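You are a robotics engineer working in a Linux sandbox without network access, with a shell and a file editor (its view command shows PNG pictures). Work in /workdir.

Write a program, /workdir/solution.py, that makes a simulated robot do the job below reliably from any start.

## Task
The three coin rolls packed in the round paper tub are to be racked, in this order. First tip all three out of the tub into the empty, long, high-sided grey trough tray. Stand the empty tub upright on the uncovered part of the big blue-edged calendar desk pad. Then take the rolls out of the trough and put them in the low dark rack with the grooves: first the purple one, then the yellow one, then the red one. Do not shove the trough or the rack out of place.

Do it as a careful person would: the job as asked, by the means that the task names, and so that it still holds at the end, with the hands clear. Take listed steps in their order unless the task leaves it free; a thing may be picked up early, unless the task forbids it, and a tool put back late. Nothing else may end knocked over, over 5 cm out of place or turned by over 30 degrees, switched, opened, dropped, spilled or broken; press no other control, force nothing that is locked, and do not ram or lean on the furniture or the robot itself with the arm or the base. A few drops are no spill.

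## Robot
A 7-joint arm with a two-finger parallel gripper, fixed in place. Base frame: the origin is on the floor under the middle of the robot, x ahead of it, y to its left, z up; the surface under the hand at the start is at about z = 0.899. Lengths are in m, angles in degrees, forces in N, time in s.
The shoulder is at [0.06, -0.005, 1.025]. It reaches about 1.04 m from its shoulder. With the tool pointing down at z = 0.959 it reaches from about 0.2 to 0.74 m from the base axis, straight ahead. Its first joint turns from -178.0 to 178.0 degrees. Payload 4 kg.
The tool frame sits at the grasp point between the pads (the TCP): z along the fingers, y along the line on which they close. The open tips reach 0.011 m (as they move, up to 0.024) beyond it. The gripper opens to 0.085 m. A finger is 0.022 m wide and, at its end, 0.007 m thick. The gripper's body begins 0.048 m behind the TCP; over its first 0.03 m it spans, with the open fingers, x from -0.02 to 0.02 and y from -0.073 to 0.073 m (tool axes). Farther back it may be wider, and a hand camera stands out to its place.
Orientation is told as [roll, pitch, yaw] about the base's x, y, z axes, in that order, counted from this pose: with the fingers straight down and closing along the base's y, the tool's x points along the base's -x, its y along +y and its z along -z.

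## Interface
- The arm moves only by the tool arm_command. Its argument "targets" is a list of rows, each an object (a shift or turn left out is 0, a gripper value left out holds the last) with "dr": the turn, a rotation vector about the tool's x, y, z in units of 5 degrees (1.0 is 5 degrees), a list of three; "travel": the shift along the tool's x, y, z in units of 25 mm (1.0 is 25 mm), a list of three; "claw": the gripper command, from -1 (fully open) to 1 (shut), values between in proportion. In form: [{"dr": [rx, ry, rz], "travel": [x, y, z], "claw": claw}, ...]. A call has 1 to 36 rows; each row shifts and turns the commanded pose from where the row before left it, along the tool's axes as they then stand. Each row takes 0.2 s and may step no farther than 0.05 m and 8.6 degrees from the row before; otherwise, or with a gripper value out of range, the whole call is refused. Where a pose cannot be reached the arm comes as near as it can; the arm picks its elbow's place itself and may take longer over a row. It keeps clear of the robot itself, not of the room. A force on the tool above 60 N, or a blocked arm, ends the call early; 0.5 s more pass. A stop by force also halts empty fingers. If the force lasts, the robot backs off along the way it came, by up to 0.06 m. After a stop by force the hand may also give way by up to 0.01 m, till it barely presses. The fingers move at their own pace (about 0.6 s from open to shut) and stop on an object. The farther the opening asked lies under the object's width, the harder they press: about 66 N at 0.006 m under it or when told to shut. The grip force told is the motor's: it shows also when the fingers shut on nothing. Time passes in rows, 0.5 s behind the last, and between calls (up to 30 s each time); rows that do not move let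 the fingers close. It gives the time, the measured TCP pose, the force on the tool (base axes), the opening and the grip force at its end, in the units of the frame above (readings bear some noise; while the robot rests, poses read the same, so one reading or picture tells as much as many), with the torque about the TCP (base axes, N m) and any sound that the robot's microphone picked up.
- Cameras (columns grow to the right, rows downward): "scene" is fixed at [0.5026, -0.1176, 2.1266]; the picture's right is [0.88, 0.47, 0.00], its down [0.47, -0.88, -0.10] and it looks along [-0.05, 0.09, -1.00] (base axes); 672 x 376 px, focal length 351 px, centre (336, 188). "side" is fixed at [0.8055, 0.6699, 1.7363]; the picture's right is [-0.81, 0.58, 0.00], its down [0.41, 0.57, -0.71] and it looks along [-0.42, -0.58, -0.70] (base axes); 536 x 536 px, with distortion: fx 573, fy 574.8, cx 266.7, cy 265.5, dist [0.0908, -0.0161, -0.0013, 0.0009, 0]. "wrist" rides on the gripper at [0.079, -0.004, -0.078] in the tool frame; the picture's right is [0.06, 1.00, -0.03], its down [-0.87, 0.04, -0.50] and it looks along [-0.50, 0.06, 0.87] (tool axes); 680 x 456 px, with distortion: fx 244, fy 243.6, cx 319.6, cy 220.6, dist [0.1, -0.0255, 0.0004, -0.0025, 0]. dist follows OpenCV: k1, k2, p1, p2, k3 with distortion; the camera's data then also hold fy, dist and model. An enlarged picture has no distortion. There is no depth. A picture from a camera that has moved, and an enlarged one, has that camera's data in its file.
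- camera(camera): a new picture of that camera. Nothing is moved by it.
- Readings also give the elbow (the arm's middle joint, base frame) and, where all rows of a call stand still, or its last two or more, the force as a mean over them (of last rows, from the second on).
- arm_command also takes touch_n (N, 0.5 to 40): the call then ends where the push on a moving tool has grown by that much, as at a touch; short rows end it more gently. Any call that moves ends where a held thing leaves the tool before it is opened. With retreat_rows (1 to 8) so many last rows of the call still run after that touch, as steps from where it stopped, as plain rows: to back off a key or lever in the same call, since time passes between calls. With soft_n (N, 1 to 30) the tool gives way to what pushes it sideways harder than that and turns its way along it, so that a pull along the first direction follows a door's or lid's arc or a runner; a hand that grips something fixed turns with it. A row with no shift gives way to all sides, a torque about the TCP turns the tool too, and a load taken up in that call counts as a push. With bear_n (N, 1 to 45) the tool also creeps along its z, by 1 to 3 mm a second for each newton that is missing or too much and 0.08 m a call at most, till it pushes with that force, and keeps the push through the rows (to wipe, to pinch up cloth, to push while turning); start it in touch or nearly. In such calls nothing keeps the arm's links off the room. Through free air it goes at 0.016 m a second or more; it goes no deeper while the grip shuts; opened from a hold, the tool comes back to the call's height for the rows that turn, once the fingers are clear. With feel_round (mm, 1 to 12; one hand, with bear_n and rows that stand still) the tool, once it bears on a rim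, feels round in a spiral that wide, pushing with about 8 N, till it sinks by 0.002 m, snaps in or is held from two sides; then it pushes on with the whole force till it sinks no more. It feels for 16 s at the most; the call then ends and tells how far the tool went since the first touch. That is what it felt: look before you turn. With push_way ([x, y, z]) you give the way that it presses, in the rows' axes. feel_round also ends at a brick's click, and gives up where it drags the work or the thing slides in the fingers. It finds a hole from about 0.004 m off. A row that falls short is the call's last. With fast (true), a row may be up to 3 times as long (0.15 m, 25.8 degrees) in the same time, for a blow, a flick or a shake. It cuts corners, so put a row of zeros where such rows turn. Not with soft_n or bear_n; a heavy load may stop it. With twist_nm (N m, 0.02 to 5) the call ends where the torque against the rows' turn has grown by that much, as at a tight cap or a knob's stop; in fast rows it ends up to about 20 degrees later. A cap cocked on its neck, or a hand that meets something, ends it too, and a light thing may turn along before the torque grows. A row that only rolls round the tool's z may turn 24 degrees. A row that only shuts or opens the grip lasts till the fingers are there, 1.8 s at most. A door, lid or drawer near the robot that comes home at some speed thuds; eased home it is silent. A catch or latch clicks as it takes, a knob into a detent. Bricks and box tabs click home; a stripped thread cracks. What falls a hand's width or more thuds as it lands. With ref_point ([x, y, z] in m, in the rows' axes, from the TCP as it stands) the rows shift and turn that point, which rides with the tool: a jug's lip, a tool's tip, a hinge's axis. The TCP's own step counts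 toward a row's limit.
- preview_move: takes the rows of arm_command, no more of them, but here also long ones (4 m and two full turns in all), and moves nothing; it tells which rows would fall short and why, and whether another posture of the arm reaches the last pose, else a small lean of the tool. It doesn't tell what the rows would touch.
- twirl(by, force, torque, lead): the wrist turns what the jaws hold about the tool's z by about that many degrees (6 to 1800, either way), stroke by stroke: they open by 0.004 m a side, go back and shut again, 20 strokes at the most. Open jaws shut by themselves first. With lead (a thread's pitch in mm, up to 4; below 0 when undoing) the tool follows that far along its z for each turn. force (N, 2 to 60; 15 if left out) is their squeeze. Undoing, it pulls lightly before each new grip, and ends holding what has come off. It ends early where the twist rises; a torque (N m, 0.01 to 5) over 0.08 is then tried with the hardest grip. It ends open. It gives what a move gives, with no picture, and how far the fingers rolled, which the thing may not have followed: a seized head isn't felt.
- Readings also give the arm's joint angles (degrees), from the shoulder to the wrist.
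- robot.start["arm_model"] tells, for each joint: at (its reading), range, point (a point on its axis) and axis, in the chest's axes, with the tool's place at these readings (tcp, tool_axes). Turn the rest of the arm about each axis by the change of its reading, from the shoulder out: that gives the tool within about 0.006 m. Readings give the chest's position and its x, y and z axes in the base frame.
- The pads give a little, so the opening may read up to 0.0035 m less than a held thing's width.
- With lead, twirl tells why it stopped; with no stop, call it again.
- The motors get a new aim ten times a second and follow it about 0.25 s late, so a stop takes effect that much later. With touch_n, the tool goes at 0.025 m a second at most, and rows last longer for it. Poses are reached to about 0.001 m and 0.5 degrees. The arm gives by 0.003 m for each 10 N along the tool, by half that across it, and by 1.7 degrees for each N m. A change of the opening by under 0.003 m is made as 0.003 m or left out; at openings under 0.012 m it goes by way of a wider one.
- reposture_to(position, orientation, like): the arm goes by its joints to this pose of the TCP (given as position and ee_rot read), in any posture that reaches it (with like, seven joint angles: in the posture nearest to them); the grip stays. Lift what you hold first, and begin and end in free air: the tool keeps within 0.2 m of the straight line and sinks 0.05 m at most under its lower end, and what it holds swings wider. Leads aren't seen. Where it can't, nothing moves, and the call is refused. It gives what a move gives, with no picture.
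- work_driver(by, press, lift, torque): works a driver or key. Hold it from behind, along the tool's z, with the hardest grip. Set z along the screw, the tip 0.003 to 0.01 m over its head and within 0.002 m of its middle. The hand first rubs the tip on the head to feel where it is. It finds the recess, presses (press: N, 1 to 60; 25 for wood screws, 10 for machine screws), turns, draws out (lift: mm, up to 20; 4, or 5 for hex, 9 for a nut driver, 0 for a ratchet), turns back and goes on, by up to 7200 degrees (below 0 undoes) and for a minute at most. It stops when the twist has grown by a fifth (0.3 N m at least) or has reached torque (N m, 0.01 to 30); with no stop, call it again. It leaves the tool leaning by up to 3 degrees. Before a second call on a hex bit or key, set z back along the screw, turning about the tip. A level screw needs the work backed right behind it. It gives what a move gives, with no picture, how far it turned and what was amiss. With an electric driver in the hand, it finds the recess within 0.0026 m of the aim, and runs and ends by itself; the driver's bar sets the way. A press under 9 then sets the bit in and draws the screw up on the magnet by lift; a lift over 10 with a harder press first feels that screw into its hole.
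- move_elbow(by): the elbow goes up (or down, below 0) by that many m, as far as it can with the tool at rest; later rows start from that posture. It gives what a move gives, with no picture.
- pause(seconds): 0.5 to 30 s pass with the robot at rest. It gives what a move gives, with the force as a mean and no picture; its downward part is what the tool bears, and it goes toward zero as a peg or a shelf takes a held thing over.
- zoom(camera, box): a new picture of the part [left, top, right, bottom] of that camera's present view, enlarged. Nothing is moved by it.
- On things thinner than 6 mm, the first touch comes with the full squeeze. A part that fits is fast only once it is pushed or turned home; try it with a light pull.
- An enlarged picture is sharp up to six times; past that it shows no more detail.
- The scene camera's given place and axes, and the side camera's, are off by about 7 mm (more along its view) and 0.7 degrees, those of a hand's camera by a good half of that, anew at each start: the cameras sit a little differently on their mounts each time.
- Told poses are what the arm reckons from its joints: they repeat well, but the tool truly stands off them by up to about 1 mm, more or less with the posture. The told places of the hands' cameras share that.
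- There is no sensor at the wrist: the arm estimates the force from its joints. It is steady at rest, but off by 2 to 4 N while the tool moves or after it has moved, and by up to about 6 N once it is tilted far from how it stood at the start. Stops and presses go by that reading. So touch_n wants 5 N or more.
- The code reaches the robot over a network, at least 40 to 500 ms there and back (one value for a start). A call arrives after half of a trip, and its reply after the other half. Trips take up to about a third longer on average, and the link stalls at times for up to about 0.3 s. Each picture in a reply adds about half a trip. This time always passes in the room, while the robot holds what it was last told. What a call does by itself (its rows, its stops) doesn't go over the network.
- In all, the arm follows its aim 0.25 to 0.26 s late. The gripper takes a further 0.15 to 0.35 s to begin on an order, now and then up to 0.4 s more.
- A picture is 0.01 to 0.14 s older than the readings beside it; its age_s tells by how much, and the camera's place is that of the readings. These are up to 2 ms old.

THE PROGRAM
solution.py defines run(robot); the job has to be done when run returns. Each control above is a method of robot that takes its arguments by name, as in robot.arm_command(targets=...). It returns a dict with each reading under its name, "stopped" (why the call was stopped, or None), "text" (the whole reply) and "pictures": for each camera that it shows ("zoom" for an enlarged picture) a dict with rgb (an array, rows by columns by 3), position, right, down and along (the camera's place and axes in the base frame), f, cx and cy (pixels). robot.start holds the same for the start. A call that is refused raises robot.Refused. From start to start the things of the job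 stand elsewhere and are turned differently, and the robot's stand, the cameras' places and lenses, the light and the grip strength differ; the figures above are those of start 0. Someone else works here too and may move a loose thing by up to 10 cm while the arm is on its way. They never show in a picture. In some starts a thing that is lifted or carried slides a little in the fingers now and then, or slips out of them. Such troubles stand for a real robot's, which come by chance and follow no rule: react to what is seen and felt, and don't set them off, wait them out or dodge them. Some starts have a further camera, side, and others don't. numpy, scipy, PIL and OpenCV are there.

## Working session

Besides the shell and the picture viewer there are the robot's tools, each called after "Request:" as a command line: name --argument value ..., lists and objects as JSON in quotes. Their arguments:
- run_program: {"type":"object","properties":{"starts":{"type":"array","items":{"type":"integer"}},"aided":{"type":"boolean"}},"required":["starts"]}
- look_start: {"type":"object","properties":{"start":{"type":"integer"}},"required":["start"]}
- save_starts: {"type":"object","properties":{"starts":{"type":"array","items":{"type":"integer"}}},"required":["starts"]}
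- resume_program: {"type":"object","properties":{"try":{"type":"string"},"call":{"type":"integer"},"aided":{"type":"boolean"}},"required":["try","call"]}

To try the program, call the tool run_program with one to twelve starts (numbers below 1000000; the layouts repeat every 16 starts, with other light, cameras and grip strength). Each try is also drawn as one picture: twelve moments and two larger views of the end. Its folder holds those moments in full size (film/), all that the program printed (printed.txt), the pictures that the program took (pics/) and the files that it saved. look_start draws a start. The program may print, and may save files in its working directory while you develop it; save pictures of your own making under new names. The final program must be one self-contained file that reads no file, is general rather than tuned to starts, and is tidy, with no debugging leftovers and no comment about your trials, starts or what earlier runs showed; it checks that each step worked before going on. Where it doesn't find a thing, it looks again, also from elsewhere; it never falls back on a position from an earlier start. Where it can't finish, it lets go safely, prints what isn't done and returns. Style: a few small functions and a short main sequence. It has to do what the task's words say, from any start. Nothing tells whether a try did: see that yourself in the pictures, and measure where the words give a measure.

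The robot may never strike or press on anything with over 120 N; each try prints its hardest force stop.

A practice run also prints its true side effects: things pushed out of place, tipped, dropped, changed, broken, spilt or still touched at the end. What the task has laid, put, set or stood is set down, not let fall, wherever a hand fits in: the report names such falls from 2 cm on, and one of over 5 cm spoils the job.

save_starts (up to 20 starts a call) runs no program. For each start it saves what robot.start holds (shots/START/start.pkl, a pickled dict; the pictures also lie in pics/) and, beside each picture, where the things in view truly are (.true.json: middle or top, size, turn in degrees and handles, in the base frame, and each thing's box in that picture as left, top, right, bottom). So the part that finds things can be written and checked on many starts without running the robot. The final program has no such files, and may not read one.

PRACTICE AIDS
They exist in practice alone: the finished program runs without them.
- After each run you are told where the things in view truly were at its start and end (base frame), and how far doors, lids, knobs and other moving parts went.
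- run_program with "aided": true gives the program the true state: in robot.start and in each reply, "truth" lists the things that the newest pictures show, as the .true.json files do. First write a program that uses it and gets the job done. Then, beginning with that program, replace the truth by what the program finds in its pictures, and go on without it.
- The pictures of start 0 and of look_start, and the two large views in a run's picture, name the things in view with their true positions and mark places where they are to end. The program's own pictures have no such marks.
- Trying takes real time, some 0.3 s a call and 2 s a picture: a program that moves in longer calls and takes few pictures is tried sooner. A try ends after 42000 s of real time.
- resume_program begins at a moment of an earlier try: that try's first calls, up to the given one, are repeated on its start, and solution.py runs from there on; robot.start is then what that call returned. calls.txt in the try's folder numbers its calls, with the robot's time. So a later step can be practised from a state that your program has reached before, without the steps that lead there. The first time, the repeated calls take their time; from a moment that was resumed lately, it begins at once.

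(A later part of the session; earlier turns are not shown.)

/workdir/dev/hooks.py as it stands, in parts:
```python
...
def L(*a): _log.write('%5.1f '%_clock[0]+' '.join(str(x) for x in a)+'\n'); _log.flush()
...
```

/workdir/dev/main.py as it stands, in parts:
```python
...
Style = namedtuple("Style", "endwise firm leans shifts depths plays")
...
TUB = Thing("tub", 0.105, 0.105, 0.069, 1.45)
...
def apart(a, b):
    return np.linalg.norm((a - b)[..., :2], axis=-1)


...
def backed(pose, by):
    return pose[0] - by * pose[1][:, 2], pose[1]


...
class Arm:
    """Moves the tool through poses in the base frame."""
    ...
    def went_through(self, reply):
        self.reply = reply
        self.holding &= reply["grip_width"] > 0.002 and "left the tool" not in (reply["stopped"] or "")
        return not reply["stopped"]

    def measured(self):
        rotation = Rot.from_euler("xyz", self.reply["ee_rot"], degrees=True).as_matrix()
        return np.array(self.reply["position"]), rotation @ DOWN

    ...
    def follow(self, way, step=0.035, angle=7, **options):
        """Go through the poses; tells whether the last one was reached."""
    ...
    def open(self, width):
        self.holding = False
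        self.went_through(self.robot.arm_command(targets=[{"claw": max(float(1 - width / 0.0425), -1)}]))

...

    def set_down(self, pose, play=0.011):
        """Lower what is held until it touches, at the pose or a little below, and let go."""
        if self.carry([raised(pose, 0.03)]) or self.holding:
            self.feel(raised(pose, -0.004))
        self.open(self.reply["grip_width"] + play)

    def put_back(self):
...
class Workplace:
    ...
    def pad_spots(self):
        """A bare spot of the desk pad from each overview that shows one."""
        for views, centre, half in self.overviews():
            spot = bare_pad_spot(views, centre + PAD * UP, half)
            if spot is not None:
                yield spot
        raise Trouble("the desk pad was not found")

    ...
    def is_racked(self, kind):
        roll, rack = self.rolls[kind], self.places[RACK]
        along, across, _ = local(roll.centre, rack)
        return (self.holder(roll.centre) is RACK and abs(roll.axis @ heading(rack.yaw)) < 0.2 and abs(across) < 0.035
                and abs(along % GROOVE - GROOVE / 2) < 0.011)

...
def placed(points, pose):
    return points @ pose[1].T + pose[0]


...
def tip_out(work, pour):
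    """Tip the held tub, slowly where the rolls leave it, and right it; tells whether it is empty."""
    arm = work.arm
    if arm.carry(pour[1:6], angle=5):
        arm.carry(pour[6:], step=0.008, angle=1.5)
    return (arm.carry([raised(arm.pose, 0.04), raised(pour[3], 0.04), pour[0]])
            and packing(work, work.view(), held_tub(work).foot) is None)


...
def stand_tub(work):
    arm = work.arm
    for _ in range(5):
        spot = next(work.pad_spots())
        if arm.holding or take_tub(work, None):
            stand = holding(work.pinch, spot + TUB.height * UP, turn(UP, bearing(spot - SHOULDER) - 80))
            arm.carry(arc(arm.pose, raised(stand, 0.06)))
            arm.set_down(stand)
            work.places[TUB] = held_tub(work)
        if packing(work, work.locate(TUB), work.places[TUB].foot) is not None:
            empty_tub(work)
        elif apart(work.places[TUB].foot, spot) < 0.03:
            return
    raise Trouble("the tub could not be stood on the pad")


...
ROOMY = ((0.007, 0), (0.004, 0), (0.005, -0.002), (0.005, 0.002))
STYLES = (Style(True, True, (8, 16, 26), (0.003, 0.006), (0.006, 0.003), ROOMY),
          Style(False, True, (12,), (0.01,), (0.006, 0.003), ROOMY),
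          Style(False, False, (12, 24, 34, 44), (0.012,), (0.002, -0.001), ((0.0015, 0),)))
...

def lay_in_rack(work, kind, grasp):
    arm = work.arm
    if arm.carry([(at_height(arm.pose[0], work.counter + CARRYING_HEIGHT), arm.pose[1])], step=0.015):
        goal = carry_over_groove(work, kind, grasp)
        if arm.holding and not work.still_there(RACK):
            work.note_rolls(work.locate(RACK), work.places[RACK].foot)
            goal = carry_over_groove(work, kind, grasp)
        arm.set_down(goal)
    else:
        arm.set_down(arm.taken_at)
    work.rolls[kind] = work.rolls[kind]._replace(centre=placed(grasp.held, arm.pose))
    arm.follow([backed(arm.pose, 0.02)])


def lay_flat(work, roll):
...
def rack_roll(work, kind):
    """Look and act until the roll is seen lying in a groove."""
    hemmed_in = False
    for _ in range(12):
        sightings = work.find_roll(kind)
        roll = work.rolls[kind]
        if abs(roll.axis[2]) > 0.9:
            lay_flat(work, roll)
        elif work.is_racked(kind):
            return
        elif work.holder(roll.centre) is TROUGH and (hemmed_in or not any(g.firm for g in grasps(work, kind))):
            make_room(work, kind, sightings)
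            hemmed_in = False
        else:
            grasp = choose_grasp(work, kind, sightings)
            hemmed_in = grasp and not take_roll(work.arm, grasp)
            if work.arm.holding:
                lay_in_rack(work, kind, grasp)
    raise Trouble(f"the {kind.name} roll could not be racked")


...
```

```bash
cd /workdir/dev; python - <<'E'
s=open('main.py').read()
def rep(a,b):
    global s
    assert s.count(a)==1,a
    s=s.replace(a,b)
rep('''    def set_down(self, pose, play=0.011):
        """Lower what is held until it touches, at the pose or a little below, and let go."""
''','''    def set_down(self, pose):
        """Lower what is held until it touches, about at the pose, and let go; False if it was lost before."""
''')
rep('''        self.open(self.reply["grip_width"] + play)
''','''        kept = self.holding
        self.open(self.reply["grip_width"] + 0.011)
        return kept
''')
rep('''    arm = work.arm
    for _ in range(5):
        spot = next(work.pad_spots())
''','''    """Act and look until the empty tub has been set down on the bare pad and is seen standing there."""
    arm = work.arm
    for _ in range(5):
        spot, stood = next(work.pad_spots()), False
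''')
rep('''            arm.set_down(stand)
''','''            stood = arm.set_down(stand)
''')
rep("elif apart(work.places[TUB].foot, spot) < 0.03:","elif stood and apart(work.places[TUB].foot, spot) < 0.03:")
rep('''def lay_in_rack(work, kind, grasp):
    arm = work.arm
''','''def lay_in_rack(work, kind, grasp):
    """Carry the held roll to a groove; tells whether it stayed in the hand until it was set down there."""
    arm, laid = work.arm, False
''')
rep("        arm.set_down(goal)\n","        laid = arm.set_down(goal)\n")
rep('''placed(grasp.held, arm.pose))
    arm.follow([backed(arm.pose, 0.02)])
''','''placed(grasp.held, arm.pose))
    arm.follow([backed(arm.pose, 0.02)])
    return laid
''')
rep('''    """Look and act until the roll is seen lying in a groove."""
    hemmed_in = False
''','''    """Look and act until the roll has been set down in a groove and is seen lying there."""
    hemmed_in = laid = False
''')
rep("        elif work.is_racked(kind):\n","        elif laid and work.is_racked(kind):\n")
rep("                lay_in_rack(work, kind, grasp)\n","                laid = lay_in_rack(work, kind, grasp)\n")
rep("Style(False, True, (12,), (0.01,), (0.006, 0.003), ROOMY)","Style(False, True, (12,), (0.01,), (0.006, 0.003, 0.0015), ROOMY)")
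open('main.py','w').write(s)
E
cat > p10.py <<'E'

# forced drops: DROPS = list of (function name, occurrence, nth carry call inside it, share of the way)
_where=[None,0]; _count={}
def _track(name):
    f=globals()[name]
    def g(*a,**k):
        old=list(_where); _count[name]=_count.get(name,0)+1; _where[:]=[name,0]
        try: return f(*a,**k)
        finally: _where[:]=old
    globals()[name]=g
for _n in ('take_tub','tip_out','empty_tub','stand_tub','carry_over_groove','lay_in_rack'): _track(_n)
_carry=Arm.carry
def _c(self,way,**o):
    _where[1]+=1
    for name,occ,nth,share in DROPS[0]:
        if self.holding and [name,nth]==_where and _count[name]==occ:
            rows=self.rows(way,o.get('step',.035),o.get('angle',7)); rows=rows[:max(1,round(share*len(rows)))]
            for i in range(0,len(rows),36): self.went_through(self.robot.arm_command(targets=rows[i:i+36]))
            L('NUDGED DROP',name,occ,nth,share)
            self.open(self.reply['grip_width']+.014); self.pose=self.measured()
            return False
    return _carry(self,way,**o)
Arm.carry=_c
DROPS=[None]
_run0=_run
def _run(robot):
    x=_T['coin roll tray']['centre']
    DROPS[0]=min(PLAN,key=lambda p:abs(p[0][0]-x[0])+abs(p[0][1]-x[1]))[1]
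    _run0(robot)
E
cat > plan.py <<'E'
PLAN=[((.496,-.624),[('take_tub',1,1,1),('carry_over_groove',1,1,1),('carry_over_groove',4,1,1)]),
((.416,-.57),[('empty_tub',1,1,1),('carry_over_groove',2,1,.9),('carry_over_groove',4,1,.8)]),
((.421,-.557),[('stand_tub',1,1,1),('carry_over_groove',1,1,.7),('carry_over_groove',4,1,.9)]),
((.405,-.419),[('stand_tub',1,1,.5),('carry_over_groove',3,1,.6)]),
((.382,-.561),[('empty_tub',1,1,.5),('carry_over_groove',2,1,.5)]),
((.511,-.576),[('tip_out',1,1,.7)]),
]
E
cat main.py hooks.py p10.py plan.py > ../solution.py
```

```text
(no output)
```

Request:
run_program --starts '[82,83,84,85,86,87]' --aided true

```text
start 82: the program ran to its end; ended at 246 s after 185 calls; force stops 0; side effects: roll was dropped, not set down; two euro coin roll was let fall 5 cm into its place; picture: runs/037_start82/film.png
truly, at the start (base frame, m): paper tub middle [0.537, 0.134, 0.925], turned -85.0 degrees; narrow tray middle [0.483, -0.114, 0.914], turned 5.0 degrees; desk pad top [0.545, 0.324, 0.893], turned -89.0 degrees; two euro coin roll middle [0.551, 0.135, 0.907], turned 95.0 degrees; coin roll tray middle [0.496, -0.624, 0.899], turned 108.0 degrees; one euro coin roll middle [0.524, 0.132, 0.906], turned 95.0 degrees; five cent coin roll middle [0.535, 0.133, 0.925], turned -85.0 degrees; pay out key middle [0.679, 0.091, 0.923], slid to -0.0 (shut 0.0, open 0.002); ok key middle [0.68, 0.039, 0.923], slid to -0.0 (shut 0.0, open 0.002); plus five key middle [0.717, 0.091, 0.923], slid to -0.0 (shut 0.0, open 0.002); plus ten key middle [0.718, 0.039, 0.923], slid to -0.0 (shut 0.0, open 0.002); player card middle [0.63, -0.094, 0.938], turned -79.0 degrees; player card middle [0.666, -0.087, 0.938],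 turned -79.0 degrees; card terminal middle [0.747, 0.066, 0.918], turned -89.0 degrees; player card middle [0.701, -0.08, 0.938], turned -79.0 degrees
truly, at the end (base frame, m): paper tub middle [0.552, 0.334, 0.928], turned -135.0 degrees; narrow tray middle [0.483, -0.116, 0.914], turned 5.0 degrees; desk pad top [0.545, 0.324, 0.893], turned -89.0 degrees; two euro coin roll middle [0.477, -0.57, 0.907], turned 19.0 degrees; coin roll tray middle [0.496, -0.624, 0.899], turned 108.0 degrees; one euro coin roll middle [0.519, -0.248, 0.906], turned 5.0 degrees; five cent coin roll middle [0.458, -0.196, 0.905], turned 156.0 degrees; receipt pad middle [0.667, -0.597, 0.893], turned -71.0 degrees; desk bell middle [0.67, -0.75, 0.915], turned -89.0 degrees; rubber stamp middle [0.814, -0.644, 0.929], turned -81.0 degrees; ink pad middle [0.799, -0.759, 0.898], turned -89.0 degrees; ten euro banknote middle [0.686, -0.334, 0.895], its own corners [[0.624, -0.37, 0.894], [0.75, -0.365, 0.894], [0.748, -0.298, 0.894], [0.621, -0.303, 0.894]], 100% lying open; plus key middle [0.653, -0.267, 0.909], slid to -0.0 (shut 0.0, open 0.002); minus key middle [0.679, -0.267, 0.909], slid to -0.0 (shut 0.0, open 0.002)
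truly, parts that move: pay out key slides from 0 (shut) to 2 (open) mm: -0 at the start, -0 to -0 on the way, -0 at the end; ok key slides from 0 (shut) to 2 (open) mm: -0 at the start, -0 to -0 on the way, -0 at the end; plus five key slides from 0 (shut) to 2 (open) mm: -0 at the start, -0 to -0 on the way, -0 at the end; plus ten key slides from 0 (shut) to 2 (open) mm: -0 at the start, -0 to -0 on the way, -0 at the end; zero key slides from 0 (shut) to 2 (open) mm: -0 at the start, -0 to -0 on the way, -0 at the end; comma key slides from 0 (shut) to 2 (open) mm: -0 at the start, -0 to -0 on the way, -0 at the end; equals key slides from 0 (shut) to 2 (open) mm: -0 at the start, -0 to -0 on the way, -0 at the end; one key slides from 0 (shut) to 2 (open) mm: -0 at the start, -0 to -0 on the way, -0 at the end
Not done: the purple roll could not be racked

start 83: the program ran to its end; ended at 312 s after 179 calls; force stops 0; side effects: roll was dropped, not set down; one euro coin roll was let fall 5 cm into its place; five cent coin roll was let fall 5 cm into its place; picture: runs/037_start83/film.png
truly, at the start (base frame, m): paper tub middle [0.535, 0.14, 0.938], turned -99.0 degrees; narrow tray middle [0.482, -0.081, 0.927], turned -6.0 degrees; desk pad top [0.56, 0.327, 0.906], turned -95.0 degrees; two euro coin roll middle [0.553, 0.137, 0.92], turned 86.0 degrees; coin roll tray middle [0.416, -0.57, 0.912], turned 71.0 degrees; one euro coin roll middle [0.522, 0.142, 0.919], turned 81.0 degrees; five cent coin roll middle [0.535, 0.14, 0.937], turned -95.0 degrees; pay out key middle [0.669, 0.082, 0.936], slid to -0.0 (shut 0.0, open 0.002); ok key middle [0.664, 0.03, 0.936], slid to -0.0 (shut 0.0, open 0.002); plus five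 key middle [0.707, 0.079, 0.936], slid to -0.0 (shut 0.0, open 0.002); player card middle [0.626, -0.076, 0.951], turned -95.0 degrees; plus ten key middle [0.702, 0.027, 0.936], slid to -0.0 (shut 0.0, open 0.002); player card middle [0.662, -0.079, 0.951], turned -95.0 degrees; card terminal middle [0.735, 0.05, 0.931], turned -95.0 degrees
truly, at the end (base frame, m): paper tub middle [0.55, 0.357, 0.941], turned 167.0 degrees; narrow tray middle [0.482, -0.081, 0.927], turned -6.0 degrees; desk pad top [0.56, 0.327, 0.906], turned -95.0 degrees; two euro coin roll middle [0.423, -0.55, 0.92], turned -19.0 degrees; coin roll tray middle [0.416, -0.57, 0.912], turned 71.0 degrees; one euro coin roll middle [0.432, -0.522, 0.919], turned 161.0 degrees; five cent coin roll middle [0.449, -0.477, 0.918], turned -19.0 degrees; receipt pad middle [0.622, -0.633, 0.906], turned -83.0 degrees; desk bell middle [0.574, -0.754, 0.928], turned -95.0 degrees; ten euro banknote middle [0.633, -0.341, 0.908], its own corners [[0.567, -0.371, 0.907], [0.694, -0.379, 0.907], [0.698, -0.312, 0.907], [0.572, -0.304, 0.907]], 100% lying open; plus key middle [0.607, -0.272, 0.922], slid to -0.0 (shut 0.0, open 0.002); rubber stamp middle [0.728, -0.663, 0.942], turned -87.0 degrees; minus key middle [0.633, -0.274, 0.922], slid to -0.0 (shut 0.0, open 0.002); equals key middle [0.61, -0.244, 0.922], slid to -0.0 (shut 0.0, open 0.002); ink pad middle [0.702, -0.776, 0.911], turned -95.0 degrees; times key middle [0.659, -0.276, 0.922], slid to -0.0 (shut 0.0, open 0.002)
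truly, parts that move: pay out key slides from 0 (shut) to 2 (open) mm: -0 at the start, -0 to -0 on the way, -0 at the end; ok key slides from 0 (shut) to 2 (open) mm: -0 at the start, -0 to -0 on the way, -0 at the end; plus five key slides from 0 (shut) to 2 (open) mm: -0 at the start, -0 to -0 on the way, -0 at the end; plus ten key slides from 0 (shut) to 2 (open) mm: -0 at the start, -0 to -0 on the way, -0 at the end; zero key slides from 0 (shut) to 2 (open) mm: -0 at the start, -0 to -0 on the way, -0 at the end; comma key slides from 0 (shut) to 2 (open) mm: -0 at the start, -0 to -0 on the way, -0 at the end; one key slides from 0 (shut) to 2 (open) mm: -0 at the start, -0 to -0 on the way, -0 at the end; equals key slides from 0 (shut) to 2 (open) mm: -0 at the start, -0 to -0 on the way, -0 at the end

start 84: the program ran to its end; ended at 105 s after 46 calls; force stops 0; side effects: tub was dropped, not set down; picture: runs/037_start84/film.png
truly, at the start (base frame, m): paper tub middle [0.503, 0.128, 0.943], turned -79.0 degrees; narrow tray middle [0.47, -0.11, 0.932], turned -2.0 degrees; desk pad top [0.502, 0.314, 0.911], turned -90.0 degrees; two euro coin roll middle [0.517, 0.13, 0.925], turned 101.0 degrees; coin roll tray middle [0.421, -0.557, 0.917], turned -78.0 degrees; one euro coin roll middle [0.49, 0.125, 0.924], turned 101.0 degrees; five cent coin roll middle [0.502, 0.127, 0.943], turned 100.0 degrees; pay out key middle [0.633, 0.08, 0.941], slid to -0.0 (shut 0.0, open 0.002)
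truly, at the end (base frame, m): paper tub middle [0.516, 0.331, 0.946], turned -135.0 degrees; narrow tray middle [0.47, -0.113, 0.932], turned -2.0 degrees; desk pad top [0.502, 0.314, 0.911], turned -90.0 degrees; two euro coin roll middle [0.47, -0.22, 0.925], turned -2.0 degrees; coin roll tray middle [0.421, -0.557, 0.917], turned -78.0 degrees; one euro coin roll middle [0.489, -0.056, 0.924], turned -14.0 degrees; five cent coin roll middle [0.464, -0.249, 0.923], turned -2.0 degrees; plus key middle [0.604, -0.278, 0.927], slid to -0.0 (shut 0.0, open 0.002); equals key middle [0.604, -0.25, 0.927], slid to -0.0 (shut 0.0, open 0.002); comma key middle [0.604, -0.222, 0.927], slid to -0.0 (shut 0.0, open 0.002); minus key middle [0.63, -0.278, 0.927], slid to -0.0 (shut 0.0, open 0.002); zero key middle [0.604, -0.194, 0.927], slid to -0.0 (shut 0.0, open 0.002); three key middle [0.63, -0.25, 0.927], slid to -0.0 (shut 0.0, open 0.002); ten euro banknote middle [0.636, -0.345, 0.913], its own corners [[0.573, -0.38, 0.912], [0.7, -0.377, 0.912], [0.698, -0.31, 0.912], [0.571, -0.313, 0.912]], 100% lying open; two key middle [0.63, -0.222, 0.927], slid to -0.0 (shut 0.0, open 0.002); times key middle [0.656, -0.278, 0.927], slid to -0.0 (shut 0.0, open 0.002)
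truly, parts that move: pay out key slides from 0 (shut) to 2 (open) mm: -0 at the start, -0 to -0 on the way, -0 at the end; plus five key slides from 0 (shut) to 2 (open) mm: -0 at the start, -0 to -0 on the way, -0 at the end; ok key slides from 0 (shut) to 2 (open) mm: -0 at the start, -0 to -0 on the way, -0 at the end; plus ten key slides from 0 (shut) to 2 (open) mm: -0 at the start, -0 to -0 on the way, -0 at the end; zero key slides from 0 (shut) to 2 (open) mm: -0 at the start, -0 to -0 on the way, -0 at the end; comma key slides from 0 (shut) to 2 (open) mm: -0 at the start, -0 to -0 on the way, -0 at the end; one key slides from 0 (shut) to 2 (open) mm: -0 at the start, -0 to -0 on the way, -0 at the end; equals key slides from 0 (shut) to 2 (open) mm: -0 at the start, -0 to -0 on the way, -0 at the end
Not done: the desk pad was not found

start 85: the program ran to its end; ended at 426 s after 259 calls; force stops 0; side effects: none; picture: runs/037_start85/film.png
truly, at the start (base frame, m): paper tub middle [0.499, 0.175, 0.93], turned -83.0 degrees; narrow tray middle [0.398, -0.088, 0.92], turned -177.0 degrees; desk pad top [0.501, 0.358, 0.898], turned -93.0 degrees; two euro coin roll middle [0.513, 0.173, 0.912], turned 95.0 degrees; coin roll tray middle [0.405, -0.419, 0.904], turned -102.0 degrees; one euro coin roll middle [0.486, 0.173, 0.911], turned 97.0 degrees; five cent coin roll middle [0.495, 0.177, 0.932], turned 90.0 degrees; mug middle [0.412, 0.628, 0.94], turned 126.0 degrees; desk pad middle [0.551, 0.531, 0.897], turned -93.0 degrees; pay out key middle [0.62, 0.117, 0.929], slid to -0.0 (shut 0.0, open 0.002); tally sheet middle [0.381, 0.636, 0.899], its own corners [[0.331, 0.712, 0.899], [0.326, 0.564, 0.899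], [0.431, 0.56, 0.899], [0.436, 0.708, 0.899]], 100% lying open
truly, at the end (base frame, m): paper tub middle [0.428, 0.427, 0.933], turned 176.0 degrees; narrow tray middle [0.403, -0.081, 0.92], turned -176.0 degrees; desk pad top [0.501, 0.358, 0.898], turned -93.0 degrees; two euro coin roll middle [0.412, -0.398, 0.913], turned -12.0 degrees; coin roll tray middle [0.406, -0.42, 0.904], turned -102.0 degrees; one euro coin roll middle [0.403, -0.433, 0.912], turned -12.0 degrees; five cent coin roll middle [0.416, -0.372, 0.911], turned -12.0 degrees; plus key middle [0.557, -0.229, 0.915], slid to -0.0 (shut 0.0, open 0.002); ten euro banknote middle [0.6, -0.307, 0.9], its own corners [[0.535, -0.339, 0.9], [0.662, -0.342, 0.9], [0.664, -0.275, 0.9], [0.537, -0.272, 0.9]], 100% lying open; minus key middle [0.583, -0.232, 0.915], slid to -0.0 (shut 0.0, open 0.002); equals key middle [0.56, -0.201, 0.915], slid to -0.0 (shut 0.0, open 0.002); times key middle [0.609, -0.235, 0.915], slid to -0.0 (shut 0.0, open 0.002); three key middle [0.586, -0.204, 0.915], slid to -0.0 (shut 0.0, open 0.002); receipt pad middle [0.593, -0.6, 0.898], turned -139.0 degrees; comma key middle [0.563, -0.173, 0.915], slid to -0.0 (shut 0.0, open 0.002); six key middle [0.612, -0.207, 0.915], slid to -0.0 (shut 0.0, open 0.002)
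truly, parts that move: pay out key slides from 0 (shut) to 2 (open) mm: -0 at the start, -0 to -0 on the way, -0 at the end; plus five key slides from 0 (shut) to 2 (open) mm: -0 at the start, -0 to -0 on the way, -0 at the end; ok key slides from 0 (shut) to 2 (open) mm: -0 at the start, -0 to -0 on the way, -0 at the end; plus ten key slides from 0 (shut) to 2 (open) mm: -0 at the start, -0 to -0 on the way, -0 at the end; zero key slides from 0 (shut) to 2 (open) mm: -0 at the start, -0 to -0 on the way, -0 at the end; comma key slides from 0 (shut) to 2 (open) mm: -0 at the start, -0 to -0 on the way, -0 at the end; equals key slides from 0 (shut) to 2 (open) mm: -0 at the start, -0 to -0 on the way, -0 at the end; one key slides from 0 (shut) to 2 (open) mm: -0 at the start, -0 to -0 on the way, -0 at the end

start 86: the program ran to its end; ended at 294 s after 141 calls; force stops 0; side effects: roll tray was pushed out of place; picture: runs/037_start86/film.png
truly, at the start (base frame, m): paper tub middle [0.524, 0.119, 0.935], turned -86.0 degrees; narrow tray middle [0.345, -0.193, 0.925], turned -16.0 degrees; desk pad top [0.54, 0.303, 0.903], turned -97.0 degrees; two euro coin roll middle [0.538, 0.12, 0.917], turned 94.0 degrees; coin roll tray middle [0.382, -0.561, 0.909], turned 98.0 degrees; one euro coin roll middle [0.511, 0.118, 0.916], turned 94.0 degrees; five cent coin roll middle [0.522, 0.119, 0.935], turned -86.0 degrees; pay out key middle [0.643, 0.055, 0.934], slid to -0.0 (shut 0.0, open 0.002); ok key middle [0.636, 0.003, 0.934], slid to -0.0 (shut 0.0, open 0.002); player card middle [0.605, -0.11, 0.948], turned -97.0 degrees; plus five key middle [0.68, 0.05, 0.934], slid to -0.0 (shut 0.0, open 0.002); plus ten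 key middle [0.674, -0.002, 0.934], slid to -0.0 (shut 0.0, open 0.002); player card middle [0.641, -0.115, 0.948], turned -97.0 degrees
truly, at the end (base frame, m): paper tub middle [0.543, 0.333, 0.938], turned -122.0 degrees; narrow tray middle [0.324, -0.243, 0.925], turned -28.0 degrees; desk pad top [0.54, 0.303, 0.903], turned -97.0 degrees; two euro coin roll middle [0.379, -0.54, 0.918], turned 8.0 degrees; coin roll tray middle [0.381, -0.562, 0.909], turned 98.0 degrees; one euro coin roll middle [0.37, -0.469, 0.917], turned 8.0 degrees; five cent coin roll middle [0.373, -0.5, 0.916], turned -172.0 degrees; receipt pad middle [0.575, -0.588, 0.903], turned -141.0 degrees; bell button middle [0.524, -0.778, 0.96], slid to -0.0 (shut 0.0, open 0.005); desk bell middle [0.524, -0.778, 0.926], turned -97.0 degrees; ten euro banknote middle [0.594, -0.368, 0.905], its own corners [[0.528, -0.395, 0.905], [0.654, -0.407, 0.905], [0.661, -0.34, 0.905], [0.534, -0.328, 0.905]], 100% lying open; plus key middle [0.553, -0.294, 0.92], slid to -0.0 (shut 0.0, open 0.002); minus key middle [0.579, -0.296, 0.92], slid to -0.0 (shut 0.0, open 0.002); rubber stamp middle [0.681, -0.692, 0.939], turned -89.0 degrees; equals key middle [0.556, -0.266, 0.92], slid to -0.0 (shut 0.0, open 0.002); times key middle [0.605, -0.299, 0.92], slid to -0.0 (shut 0.0, open 0.002)
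truly, parts that move: pay out key slides from 0 (shut) to 2 (open) mm: -0 at the start, -0 to -0 on the way, -0 at the end; ok key slides from 0 (shut) to 2 (open) mm: -0 at the start, -0 to -0 on the way, -0 at the end; plus five key slides from 0 (shut) to 2 (open) mm: -0 at the start, -0 to -0 on the way, -0 at the end; plus ten key slides from 0 (shut) to 2 (open) mm: -0 at the start, -0 to -0 on the way, -0 at the end; zero key slides from 0 (shut) to 2 (open) mm: -0 at the start, -0 to -0 on the way, -0 at the end; comma key slides from 0 (shut) to 2 (open) mm: -0 at the start, -0 to -0 on the way, -0 at the end; equals key slides from 0 (shut) to 2 (open) mm: -0 at the start, -0 to -0 on the way, -0 at the end; plus key slides from 0 (shut) to 2 (open) mm: -0 at the start, -0 to -0 on the way, -0 at the end

start 87: the program ran to its end; ended at 182 s after 99 calls; force stops 0; side effects: ink pad was pushed out of place; card rack was pushed out of place; receipt pad was pushed out of place; note tray was pushed out of place; calculator was pushed out of place; roll rack was pushed out of place; picture: runs/037_start87/film.png
truly, at the start (base frame, m): paper tub middle [0.477, 0.179, 0.929], turned -84.0 degrees; narrow tray middle [0.393, -0.056, 0.919], turned 8.0 degrees; desk pad top [0.452, 0.367, 0.898], turned -83.0 degrees; two euro coin roll middle [0.491, 0.181, 0.911], turned 95.0 degrees; coin roll tray middle [0.511, -0.576, 0.904], turned -85.0 degrees; one euro coin roll middle [0.461, 0.176, 0.91], turned 95.0 degrees; five cent coin roll middle [0.474, 0.179, 0.929], turned -85.0 degrees; player card middle [0.57, -0.027, 0.942], turned -77.0 degrees; player card middle [0.605, -0.019, 0.942], turned -77.0 degrees;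 player card middle [0.64, -0.011, 0.942], turned -77.0 degrees; ok key middle [0.615, 0.098, 0.928], slid to -0.0 (shut 0.0, open 0.002); zero key middle [0.589, -0.126, 0.914], slid to -0.0 (shut 0.0, open 0.002); pay out key middle [0.609, 0.15, 0.928], slid to -0.0 (shut 0.0, open 0.002); card rack middle [0.638, -0.011, 0.908], turned -77.0 degrees; comma key middle [0.594, -0.154, 0.914], slid to -0.0 (shut 0.0, open 0.002); player card middle [0.675, -0.003, 0.942], turned -77.0 degrees
truly, at the end (base frame, m): paper tub middle [0.475, 0.392, 0.932], turned 53.0 degrees; narrow tray middle [0.393, -0.057, 0.919], turned 8.0 degrees; desk pad top [0.452, 0.367, 0.898], turned -83.0 degrees; two euro coin roll middle [0.401, -0.164, 0.912], turned -170.0 degrees; coin roll tray middle [0.483, -0.818, 0.904], turned -101.0 degrees; one euro coin roll middle [0.387, -0.135, 0.911], turned -170.0 degrees; five cent coin roll middle [0.434, -0.182, 0.909], turned 18.0 degrees; player card middle [0.455, -0.558, 0.942], turned -63.0 degrees; player card middle [0.487, -0.542, 0.942], turned -63.0 degrees; player card middle [0.512, -0.527, 0.942], turned -63.0 degrees; zero key middle [0.536, -0.58, 0.914], slid to -0.0 (shut 0.0, open 0.002); comma key middle [0.549, -0.605, 0.914], slid to -0.0 (shut 0.0, open 0.002); equals key middle [0.562, -0.629, 0.914], slid to -0.0 (shut 0.0, open 0.002); player card middle [0.55, -0.508, 0.942], turned -63.0 degrees; one key middle [0.56, -0.568, 0.914], slid to -0.0 (shut 0.0, open 0.002); two key middle [0.572, -0.593, 0.914], slid to -0.0 (shut 0.0, open 0.002)
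truly, parts that move: ok key slides from 0 (shut) to 2 (open) mm: -0 at the start, -0 to -0 on the way, -0 at the end; zero key slides from 0 (shut) to 2 (open) mm: -0 at the start, -0 to -0 on the way, -0 at the end; pay out key slides from 0 (shut) to 2 (open) mm: -0 at the start, -0 to -0 on the way, -0 at the end; comma key slides from 0 (shut) to 2 (open) mm: -0 at the start, -0 to -0 on the way, -0 at the end; plus five key slides from 0 (shut) to 2 (open) mm: -0 at the start, -0 to -0 on the way, -0 at the end; plus ten key slides from 0 (shut) to 2 (open) mm: -0 at the start, -0 to -0 on the way, -0 at the end; one key slides from 0 (shut) to 2 (open) mm: -0 at the start, -0 to -0 on the way, -0 at the end; equals key slides from 0 (shut) to 2 (open) mm: -0 at the start, -0 to -0 on the way, -0 at the end
Not done: the rack was not found
```

```bash
cd /workdir; python dev/sm.py 037 | grep -v "E grasps purple [0-9][0-9][0-9]" | cut -c1-150
```

```text
== 037_start82
 53.8 NUDGED DROP take_tub 1 1 1
156.1 NUDGED DROP carry_over_groove 1 1 1
245.9 PRINT Not done: the purple roll could not be racked
245.9 real 300 grip 51 tilts 0 1 1 1 1 80 113 2 2 2 2 refused 35 previews 35 {'trough': (0.8, 0.98), 'tub': (1.1, 0.99), 'rack': (1.2, 1.0), 'roll1': 
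== 037_start83
 69.6 NUDGED DROP empty_tub 1 1 1
210.9 NUDGED DROP carry_over_groove 2 1 0.9
278.9 NUDGED DROP carry_over_groove 4 1 0.8
311.8 real 358 grip 98 tilts 1 1 1 1 1 1 80 114 1 1 1 1 refused 15 previews 14 {'trough': (2.6, 0.98), 'tub': (1.2, 1.0), 'rack': (2.0, 1.0), 'roll1':
== 037_start84
 81.7 NUDGED DROP stand_tub 1 1 1
103.7 PRINT Not done: the desk pad was not found
103.7 real 136 grip 90 tilts 1 1 1 80 113 2 2 refused 1 previews 1 {'trough': (1.1, 0.99), 'tub': (1.1, 1.0)}
== 037_start85
 74.6 NUDGED DROP stand_tub 1 1 0.5
 98.3     moved tub [0.501, 0.16, 1.012] -> [0.526, 0.34, 0.933] yaw -159.0 tilt 0
 98.3   #48 arm_co 8 [0.4827, 0.4166, 1.0243] w 0.0 g 26 F [-0.9, -1.0, -0.1] STOP stopped in row 8: the held thing left the tool; the commanded pose 
194.5 E grasps yellow 4 (TIP, open 3, held, ([12. , 0. , 25.2]), lean 44, wrist 37) in trough [(p, [-307, 8, 17], 74), (y, [-136, 32, 16], 88), (r, [-
214.1 NUDGED yellow
238.4 NUDGED yellow
258.0 NUDGED yellow
275.0 NUDGED yellow
295.1     moved trough [0.4, -0.092, 0.92] -> [0.403, -0.089, 0.92] yaw -177.0 tilt 0
297.8     moved trough [0.404, -0.091, 0.92] -> [0.403, -0.081, 0.92] yaw -176.0 tilt 0
298.6 NUDGED yellow
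355.9 NUDGED DROP carry_over_groove 3 1 0.6
383.9   #236 arm_co 5 [0.4209, -0.2896, 0.9873] w 0.0562 g 3 F [-0.4, 1.1, 0.3] STOP stopped in row 5: the held thing left the tool; the commanded pos
426.2 real 469 grip 33 tilts 0 0 1 80 113 2 2 2 2 2 1 2 2 2 refused 12 previews 4 {'trough': (2.3, 0.94), 'tub': (1.8, 0.94), 'rack': (0.9, 0.99), 'ro
== 037_start86
 63.8 NUDGED DROP empty_tub 1 1 0.5
 65.2     moved trough [0.345, -0.193, 0.925] -> [0.327, -0.239, 0.925] yaw -28.0 tilt 0
214.8 NUDGED DROP carry_over_groove 2 1 0.5
225.4 E grasps yellow 66 (TIP, open 3, held, ([ 0. , 0. , 22.2]), lean 0, wrist 62) in trough [(p, [-235, -188, 17], 125), (y, [-164, -112, 16], 123),
293.5 real 325 grip 70 tilts 1 1 14 1 0 3 81 113 7 7 7 7 refused 3 previews 1 {'trough': (3.0, 0.87), 'tub': (0.7, 1.0), 'rack': (1.8, 1.0), 'roll1': 
== 037_start87
 59.0 NUDGED DROP tip_out 1 1 0.7
 63.6 E refine trough 0.81 err [-6.2  1.1] -1.1
141.2     moved rack [0.511, -0.576, 0.904] -> [0.483, -0.818, 0.904] yaw -101.0 tilt 0
141.2 NUDGED? not spotted rack 0.4522058823529412
145.9 NUDGED? not spotted rack 0.6544117647058824
166.4 NUDGED? not spotted rack 0.5514705882352942
172.2 NUDGED? not spotted rack 0.7169117647058824
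177.2 NUDGED? not spotted rack 0.7794117647058824
182.1 NUDGED? not spotted rack 0.7757352941176471
182.1 PRINT Not done: the rack was not found
182.1 real 259 grip 29 tilts 0 1 10 59 0 0 1 80 113 2 1 1 1 refused 11 previews 9 {'trough': (6.2, 0.81), 'tub': (1.0, 0.89)}
```

```bash
cd /workdir; awk '$1>112 && $1<146' runs/037_start87/log.txt | grep -v "tub in hand" | cut -c1-190
```

```text
114.5   #49 arm_co 24 [0.3803, -0.0239, 1.0885] q [78, -69, 118, 128, -45, 63, 43] w 0.0065 g 28 F [2.2, -0.5, -2.1] 
118.8   #50 arm_co 19 [0.3705, 0.0647, 1.0402] q [-2, -19, -20, 131, 11, 36, -17] w 0.0065 g 28 F [-0.2, -1.8, 2.9] 
118.8   #51 picture 15 wrist
118.8 E packing None
118.8   #52 picture 16 scene
118.8 E spot [0.473, 0.392, 0.898] [0.452, 0.367, 0.898]
122.8   #53 arm_co 12 [0.4361, 0.4173, 1.0224] q [24, 19, -34, 102, 32, 32, -22] w 0.0065 g 28 F [1.9, 0.1, 0.8] 
123.6   #54 arm_co 1 [0.4354, 0.4177, 0.9918] q [27, 21, -30, 105, 37, 28, -26] w 0.0065 g 28 F [1.3, -0.4, -0.7] 
125.5   #55 arm_co 4 [0.4354, 0.4175, 0.9584] q [32, 23, -25, 108, 42, 22, -32] w 0.0065 g 28 F [-0.2, 0.1, 2.5] 
127.4   #56 arm_co 1 [0.4355, 0.4176, 0.9571] q [32, 23, -25, 108, 42, 22, -33] w 0.018 g 0 F [0.5, -0.8, 1.3] 
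128.6   #57 arm_co 3 [0.4358, 0.4178, 1.004] q [25, 21, -33, 104, 36, 30, -25] w 0.018 g 0 F [2.8, -0.7, 0.3] 
128.6   #58 refused reposture_to it found no way there; nothing moved
128.6   #59 preview  row 3 (row 3: joint 6 at its end (1 is at the shoulder); short by 0.006 m and 8.0 degrees; no clear posture reac
131.5   #60 repost 0 [0.4278, 0.398, 1.0521] q [58, 25, 2, 76, 17, 71, -67] w 0.018 g 0 F [2.2, 0.3, 1.2] 
131.5   #61 picture 17 wrist
131.5 E search tub 0.94 err [ 2.5 -1.5] 
131.5 E refine tub 0.89 err [ 0.6 -0.8] 
131.5 E packing None
131.5   #62 picture 18 scene
131.5 E search rack 1.89 err [7. 8.] 1.0
131.5 E search rack 1.89 err [7. 8.] 1.0
141.2     moved rack [0.511, -0.576, 0.904] -> [0.483, -0.818, 0.904] yaw -101.0 tilt 0
141.2   #63 repost 0 [0.4723, -0.5722, 1.0317] q [-61, 59, 4, 16, -21, 98, 65] w 0.0175 g 0 F [0.5, -0.3, 1.8] 
141.2   #64 picture 19 wrist
141.2 E search rack 1.04 err [11. 67.] -3.0
141.2 NUDGED? not spotted rack 0.4522058823529412
141.2 E search rack 1.52 err [ 41. 178.] 17.0
141.2 E search rack 1.52 err [ 41. 178.] 17.0
141.2   #65 refused reposture_to it found no way there; nothing moved
141.2   #66 preview  row 1 (row 1: joint 4 at its end (1 is at the shoulder); short by 0.062 m and 0.0 degrees; no clear posture reac
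141.2   #67 refused reposture_to it found no way there; nothing moved
141.2   #68 preview  row 1, 2, 3, 4, 5 (row 1: joint 4 at its end (1 is at the shoulder); short by 0.016 m and 21.0 degrees; no clear
145.9   #69 repost 0 [0.4626, -0.6227, 1.0337] q [-64, 52, 6, 34, -26, 78, 76] w 0.0175 g 0 F [0.9, -1.7, 3.1] 
145.9   #70 picture 20 wrist
145.9 E search rack 1.22 err [2. 7.] 1.0
145.9 NUDGED? not spotted rack 0.6544117647058824
```

View /workdir/runs/037_start87/film.png

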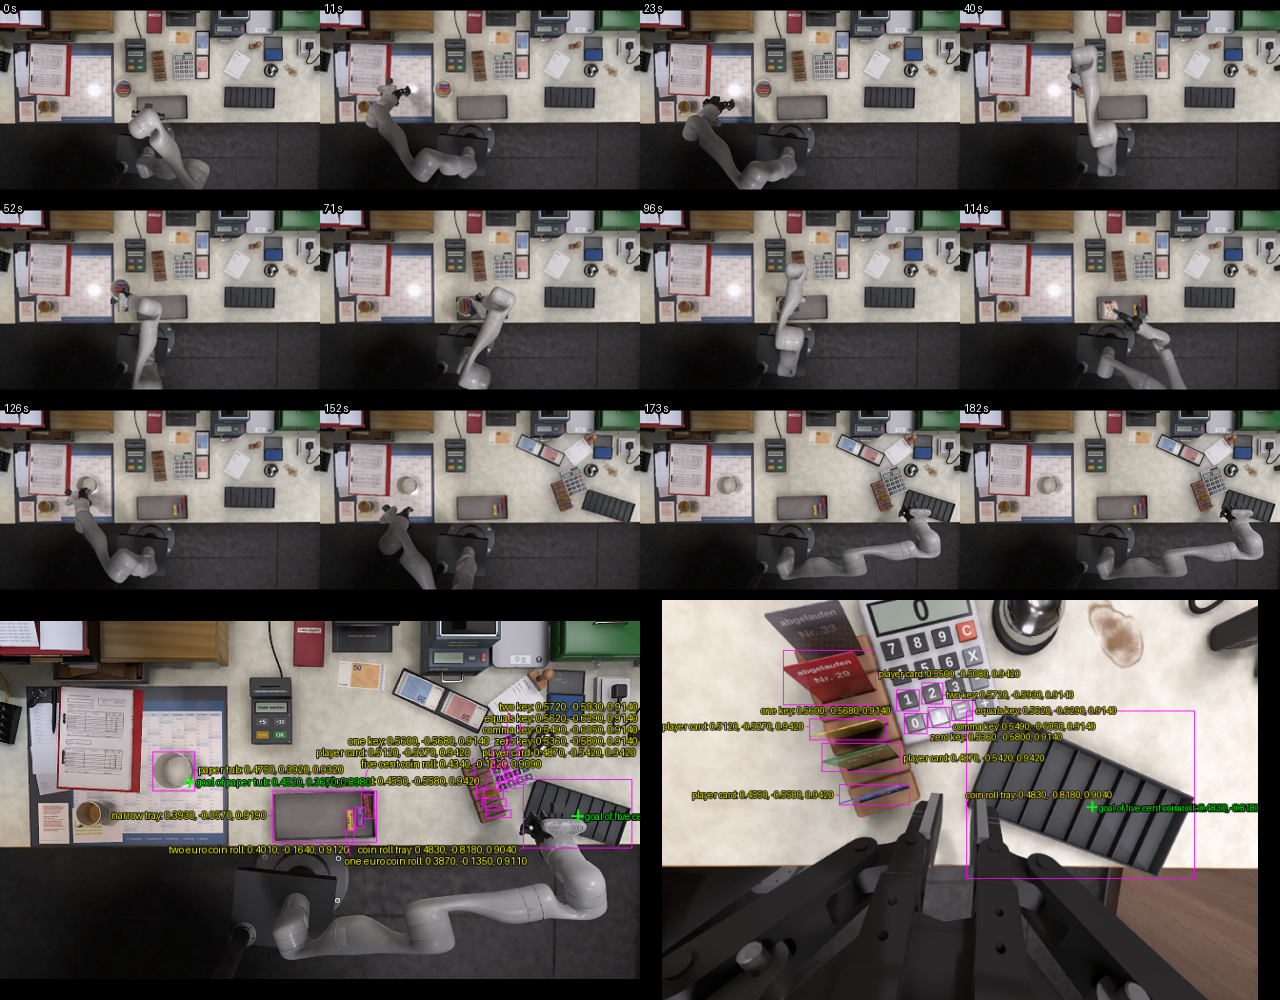

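```bash
cd /workdir; awk '$1>209 && $1<256' runs/037_start83/log.txt | grep -E "#|moved|DROP|grasps" | grep -v -E "picture|refused|preview" | sed 's/ q \[[^]]*\]//; s/in trough.*//' | cut -c1-130 | uniq; echo; awk '$1>194 && $1<312' runs/037_start85/log.txt | grep -E "NUDGED|moved|grasps|STOP| g [1-9][0-9]" | sed "s/ q \[[^]]*\]//; s/('p', [^)]*), //; s/array//; s/'//g; s/  */ /g" | cut -c1-160 | uniq
```

```text
210.9   #118 arm_co 18 [0.4365, -0.5408, 0.9948] w 0.0605 g 96 F [0.0, 0.5, -4.5] 
210.9 NUDGED DROP carry_over_groove 2 1 0.9
212.3   #119 arm_co 1 [0.4365, -0.5408, 0.9948] w 0.0751 g 0 F [-0.5, 0.4, -1.5] 
213.5   #120 arm_co 1 [0.4365, -0.5408, 0.9945] w 0.0853 g 0 F [-0.4, 0.4, -1.5] 
214.4   #121 arm_co 1 [0.4388, -0.5337, 1.0133] w 0.0853 g 0 F [-0.7, 0.0, -1.3] 
218.5   #122 repost 0 [0.3538, -0.5507, 1.0483] w 0.0853 g 0 F [1.0, 0.6, 0.1] 
218.5 E grasps yellow 158 ('end', 'open 14', 'held', array([ 0. ,  0. , 13.1]), 'lean 0', 'wrist -56') 
221.3   #124 arm_co 1 [0.3539, -0.5506, 1.0482] w 0.0745 g 0 F [1.1, 0.6, 0.2] 
227.7   #125 repost 0 [0.4463, -0.5248, 1.0274] w 0.0745 g 0 F [1.5, 1.0, -0.5] 
227.7 E grasps yellow 160 ('end', 'open 14', 'held', array([ 0. ,  0. , 13.1]), 'lean 0', 'wrist -56') 
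229.4   #127 arm_co 1 [0.4464, -0.5247, 1.0274] w 0.0745 g 0 F [1.4, 0.9, -0.5] 
230.6   #128 arm_co 2 [0.4455, -0.5232, 0.9929] w 0.0745 g 0 F [-0.7, 1.5, 0.4] 
233.8   #129 arm_co 6 [0.4462, -0.5235, 0.9317] w 0.0745 g 0 F [1.3, -0.1, -0.2] 
234.7   #130 arm_co 1 [0.4461, -0.5235, 0.9323] w 0.0745 g 0 F [1.2, 0.0, -0.2] 
236.8   #131 arm_co 1 [0.446, -0.5233, 0.9316] w 0.0605 g 95 F [1.1, 0.0, -0.8] 
238.7   #132 arm_co 5 [0.446, -0.5236, 0.9949] w 0.0605 g 95 F [0.7, -1.0, -0.8] 
240.0   #134 arm_co 1 [0.4344, -0.5162, 0.9942] w 0.0605 g 94 F [2.1, -0.6, -1.9] 
241.5   #136 arm_co 1 [0.4341, -0.5157, 0.9616] w 0.0605 g 94 F [1.2, -0.3, -1.7] 
243.6   #137 arm_co 4 [0.4342, -0.516, 0.9317] w 0.0605 g 94 F [-0.7, 0.8, 3.3] 
245.8   #138 arm_co 1 [0.4342, -0.516, 0.9317] w 0.0724 g 0 F [-0.4, 0.0, -0.2] 
246.8   #139 arm_co 1 [0.4341, -0.5155, 0.9475] w 0.0721 g 0 F [1.3, 0.5, 0.3] 
248.3   #140 arm_co 4 [0.4344, -0.5157, 1.0125] w 0.0721 g 0 F [1.4, -0.8, -1.0] 
254.7   #141 repost 0 [0.3536, -0.5516, 1.0491] w 0.0721 g 0 F [1.0, 1.1, 0.1] 

194.5 E grasps yellow 4 (TIP, open 3, held, ([12. , 0. , 25.2]), lean 44, wrist 37) in trough [(y, [-136, 32, 16], 88), (r, [-113, 0, 15], 89)]
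194.5 E grasps red 184 (end, open 14, held, ([ 3. , 0. , 10.8]), lean 0, wrist -57) in trough [(y, [-136, 32, 16], 88), (r, [-113, 0, 15], 89)]
202.1 E grasps red 176 (end, open 14, held, ([ 6. , 0. , 10.8]), lean 0, wrist -58) in trough [(y, [-135, 32, 16], 89), (r, [-112, 0, 15], 88)]
209.9 #121 arm_co 1 [0.4057, -0.1971, 0.9215] w 0.0686 g 33 F [-0.6, -0.5, -1.0] 
211.3 #122 arm_co 4 [0.4031, -0.1755, 0.9262] w 0.0686 g 33 F [-1.1, -1.2, -2.1] 
212.1 #123 arm_co 1 [0.4028, -0.1754, 0.9212] w 0.0686 g 33 F [0.0, -0.2, 0.0] 
214.1 NUDGED yellow
215.5 #127 refused reposture_to it found no way there; nothing moved
219.1 E grasps yellow 14 (TIP, open 3, held, ([ 0. , 0. , 22.2]), lean 44, wrist 37) in trough [(y, [-136, 32, 16], 90), (r, [-91, 2, 15], 89)]
219.1 E grasps red 578 (end, open 14, held, ([ 0. , 0. , 10.8]), lean 0, wrist -60) in trough [(y, [-136, 32, 16], 90), (r, [-91, 2, 15], 89)]
226.3 E grasps red 578 (end, open 14, held, ([ 0. , 0. , 10.8]), lean 0, wrist -60) in trough [(y, [-135, 31, 16], 89), (r, [-91, 2, 15], 88)]
234.2 #138 arm_co 1 [0.4022, -0.1812, 0.9206] w 0.0686 g 33 F [-1.9, -1.4, 0.7] 
235.6 #139 arm_co 4 [0.4007, -0.1593, 0.9254] w 0.0686 g 33 F [-0.1, -1.0, -3.9] 
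236.4 #140 arm_co 1 [0.401, -0.1592, 0.9204] w 0.0686 g 33 F [-0.2, -0.7, -3.1] 
238.4 NUDGED yellow
239.8 #144 refused reposture_to it found no way there; nothing moved
243.5 E grasps yellow 12 (TIP, open 3, held, ([ 0. , 0. , 25.2]), lean 44, wrist 37) in trough [(y, [-135, 32, 16], 90), (r, [-70, 3, 15], 89)]
249.6 E grasps yellow 12 (TIP, open 3, held, ([ 0. , 0. , 25.2]), lean 44, wrist 37) in trough [(y, [-135, 32, 16], 89), (r, [-70, 3, 15], 89)]
256.4 #153 arm_co 7 [0.3747, -0.2055, 0.9344] w 0.0261 g 0 F [-0.8, 0.8, 1.5] STOP stopped in row 7: the force on the tool changed by as much as was asked; the 
258.0 NUDGED yellow
259.2 #157 refused reposture_to it found no way there; nothing moved
261.4 E grasps yellow 6 (TIP, open 3, held, ([ 0. , 0. , 25.2]), lean 44, wrist 37) in trough [(y, [-137, 31, 16], 91), (r, [-72, 3, 15], 90)]
267.3 E grasps yellow 6 (TIP, open 3, held, ([ 0. , 0. , 25.2]), lean 44, wrist 37) in trough [(y, [-138, 31, 16], 90), (r, [-72, 3, 15], 90)]
273.3 #166 arm_co 7 [0.3744, -0.2065, 0.9349] w 0.0265 g 0 F [-0.3, -0.7, -0.4] STOP stopped in row 7: the force on the tool changed by as much as was asked; th
275.0 NUDGED yellow
276.2 #170 refused reposture_to it found no way there; nothing moved
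278.5 E grasps yellow 12 (TIP, open 3, held, ([ 0. , 0. , 25.2]), lean 44, wrist 37) in trough [(y, [-135, 29, 16], 91), (r, [-69, 1, 15], 90)]
284.8 E grasps yellow 12 (TIP, open 3, held, ([ 0. , 0. , 25.2]), lean 44, wrist 37) in trough [(y, [-135, 29, 16], 90), (r, [-69, 1, 15], 89)]
291.5 #179 arm_co 7 [0.3746, -0.2075, 0.9344] w 0.0261 g 0 F [0.3, -0.9, -0.9] STOP stopped in row 7: the force on the tool changed by as much as was asked; the
293.5 #181 arm_co 1 [0.3754, -0.208, 0.9318] w 0.0203 g 32 F [-0.2, 2.1, 11.9] 
295.1 moved trough [0.4, -0.092, 0.92] -> [0.403, -0.089, 0.92] yaw -177.0 tilt 0
295.1 #182 arm_co 5 [0.3986, -0.1857, 0.9328] w 0.0203 g 33 F [0.7, -1.5, -1.4] 
296.2 #183 arm_co 1 [0.3996, -0.1857, 0.9336] w 0.0168 g 33 F [1.4, 0.3, 5.7] STOP stopped in row 1: the force on the tool changed by as much as was asked; the 
297.8 moved trough [0.404, -0.091, 0.92] -> [0.403, -0.081, 0.92] yaw -176.0 tilt 0
298.6 NUDGED yellow
299.9 #187 refused reposture_to it found no way there; nothing moved
302.1 E grasps yellow 276 (end, open 14, held, ([ 0. , 0. , 13.1]), lean 0, wrist -56) in trough [(y, [-129, 10, 16], 89), (r, [-73, 2, 15], 90)]
309.1 E grasps yellow 300 (end, open 14, held, ([ 0. , 0. , 13.1]), lean 0, wrist -56) in trough [(y, [-128, 10, 16], 89), (r, [-72, 2, 15], 90)]
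```

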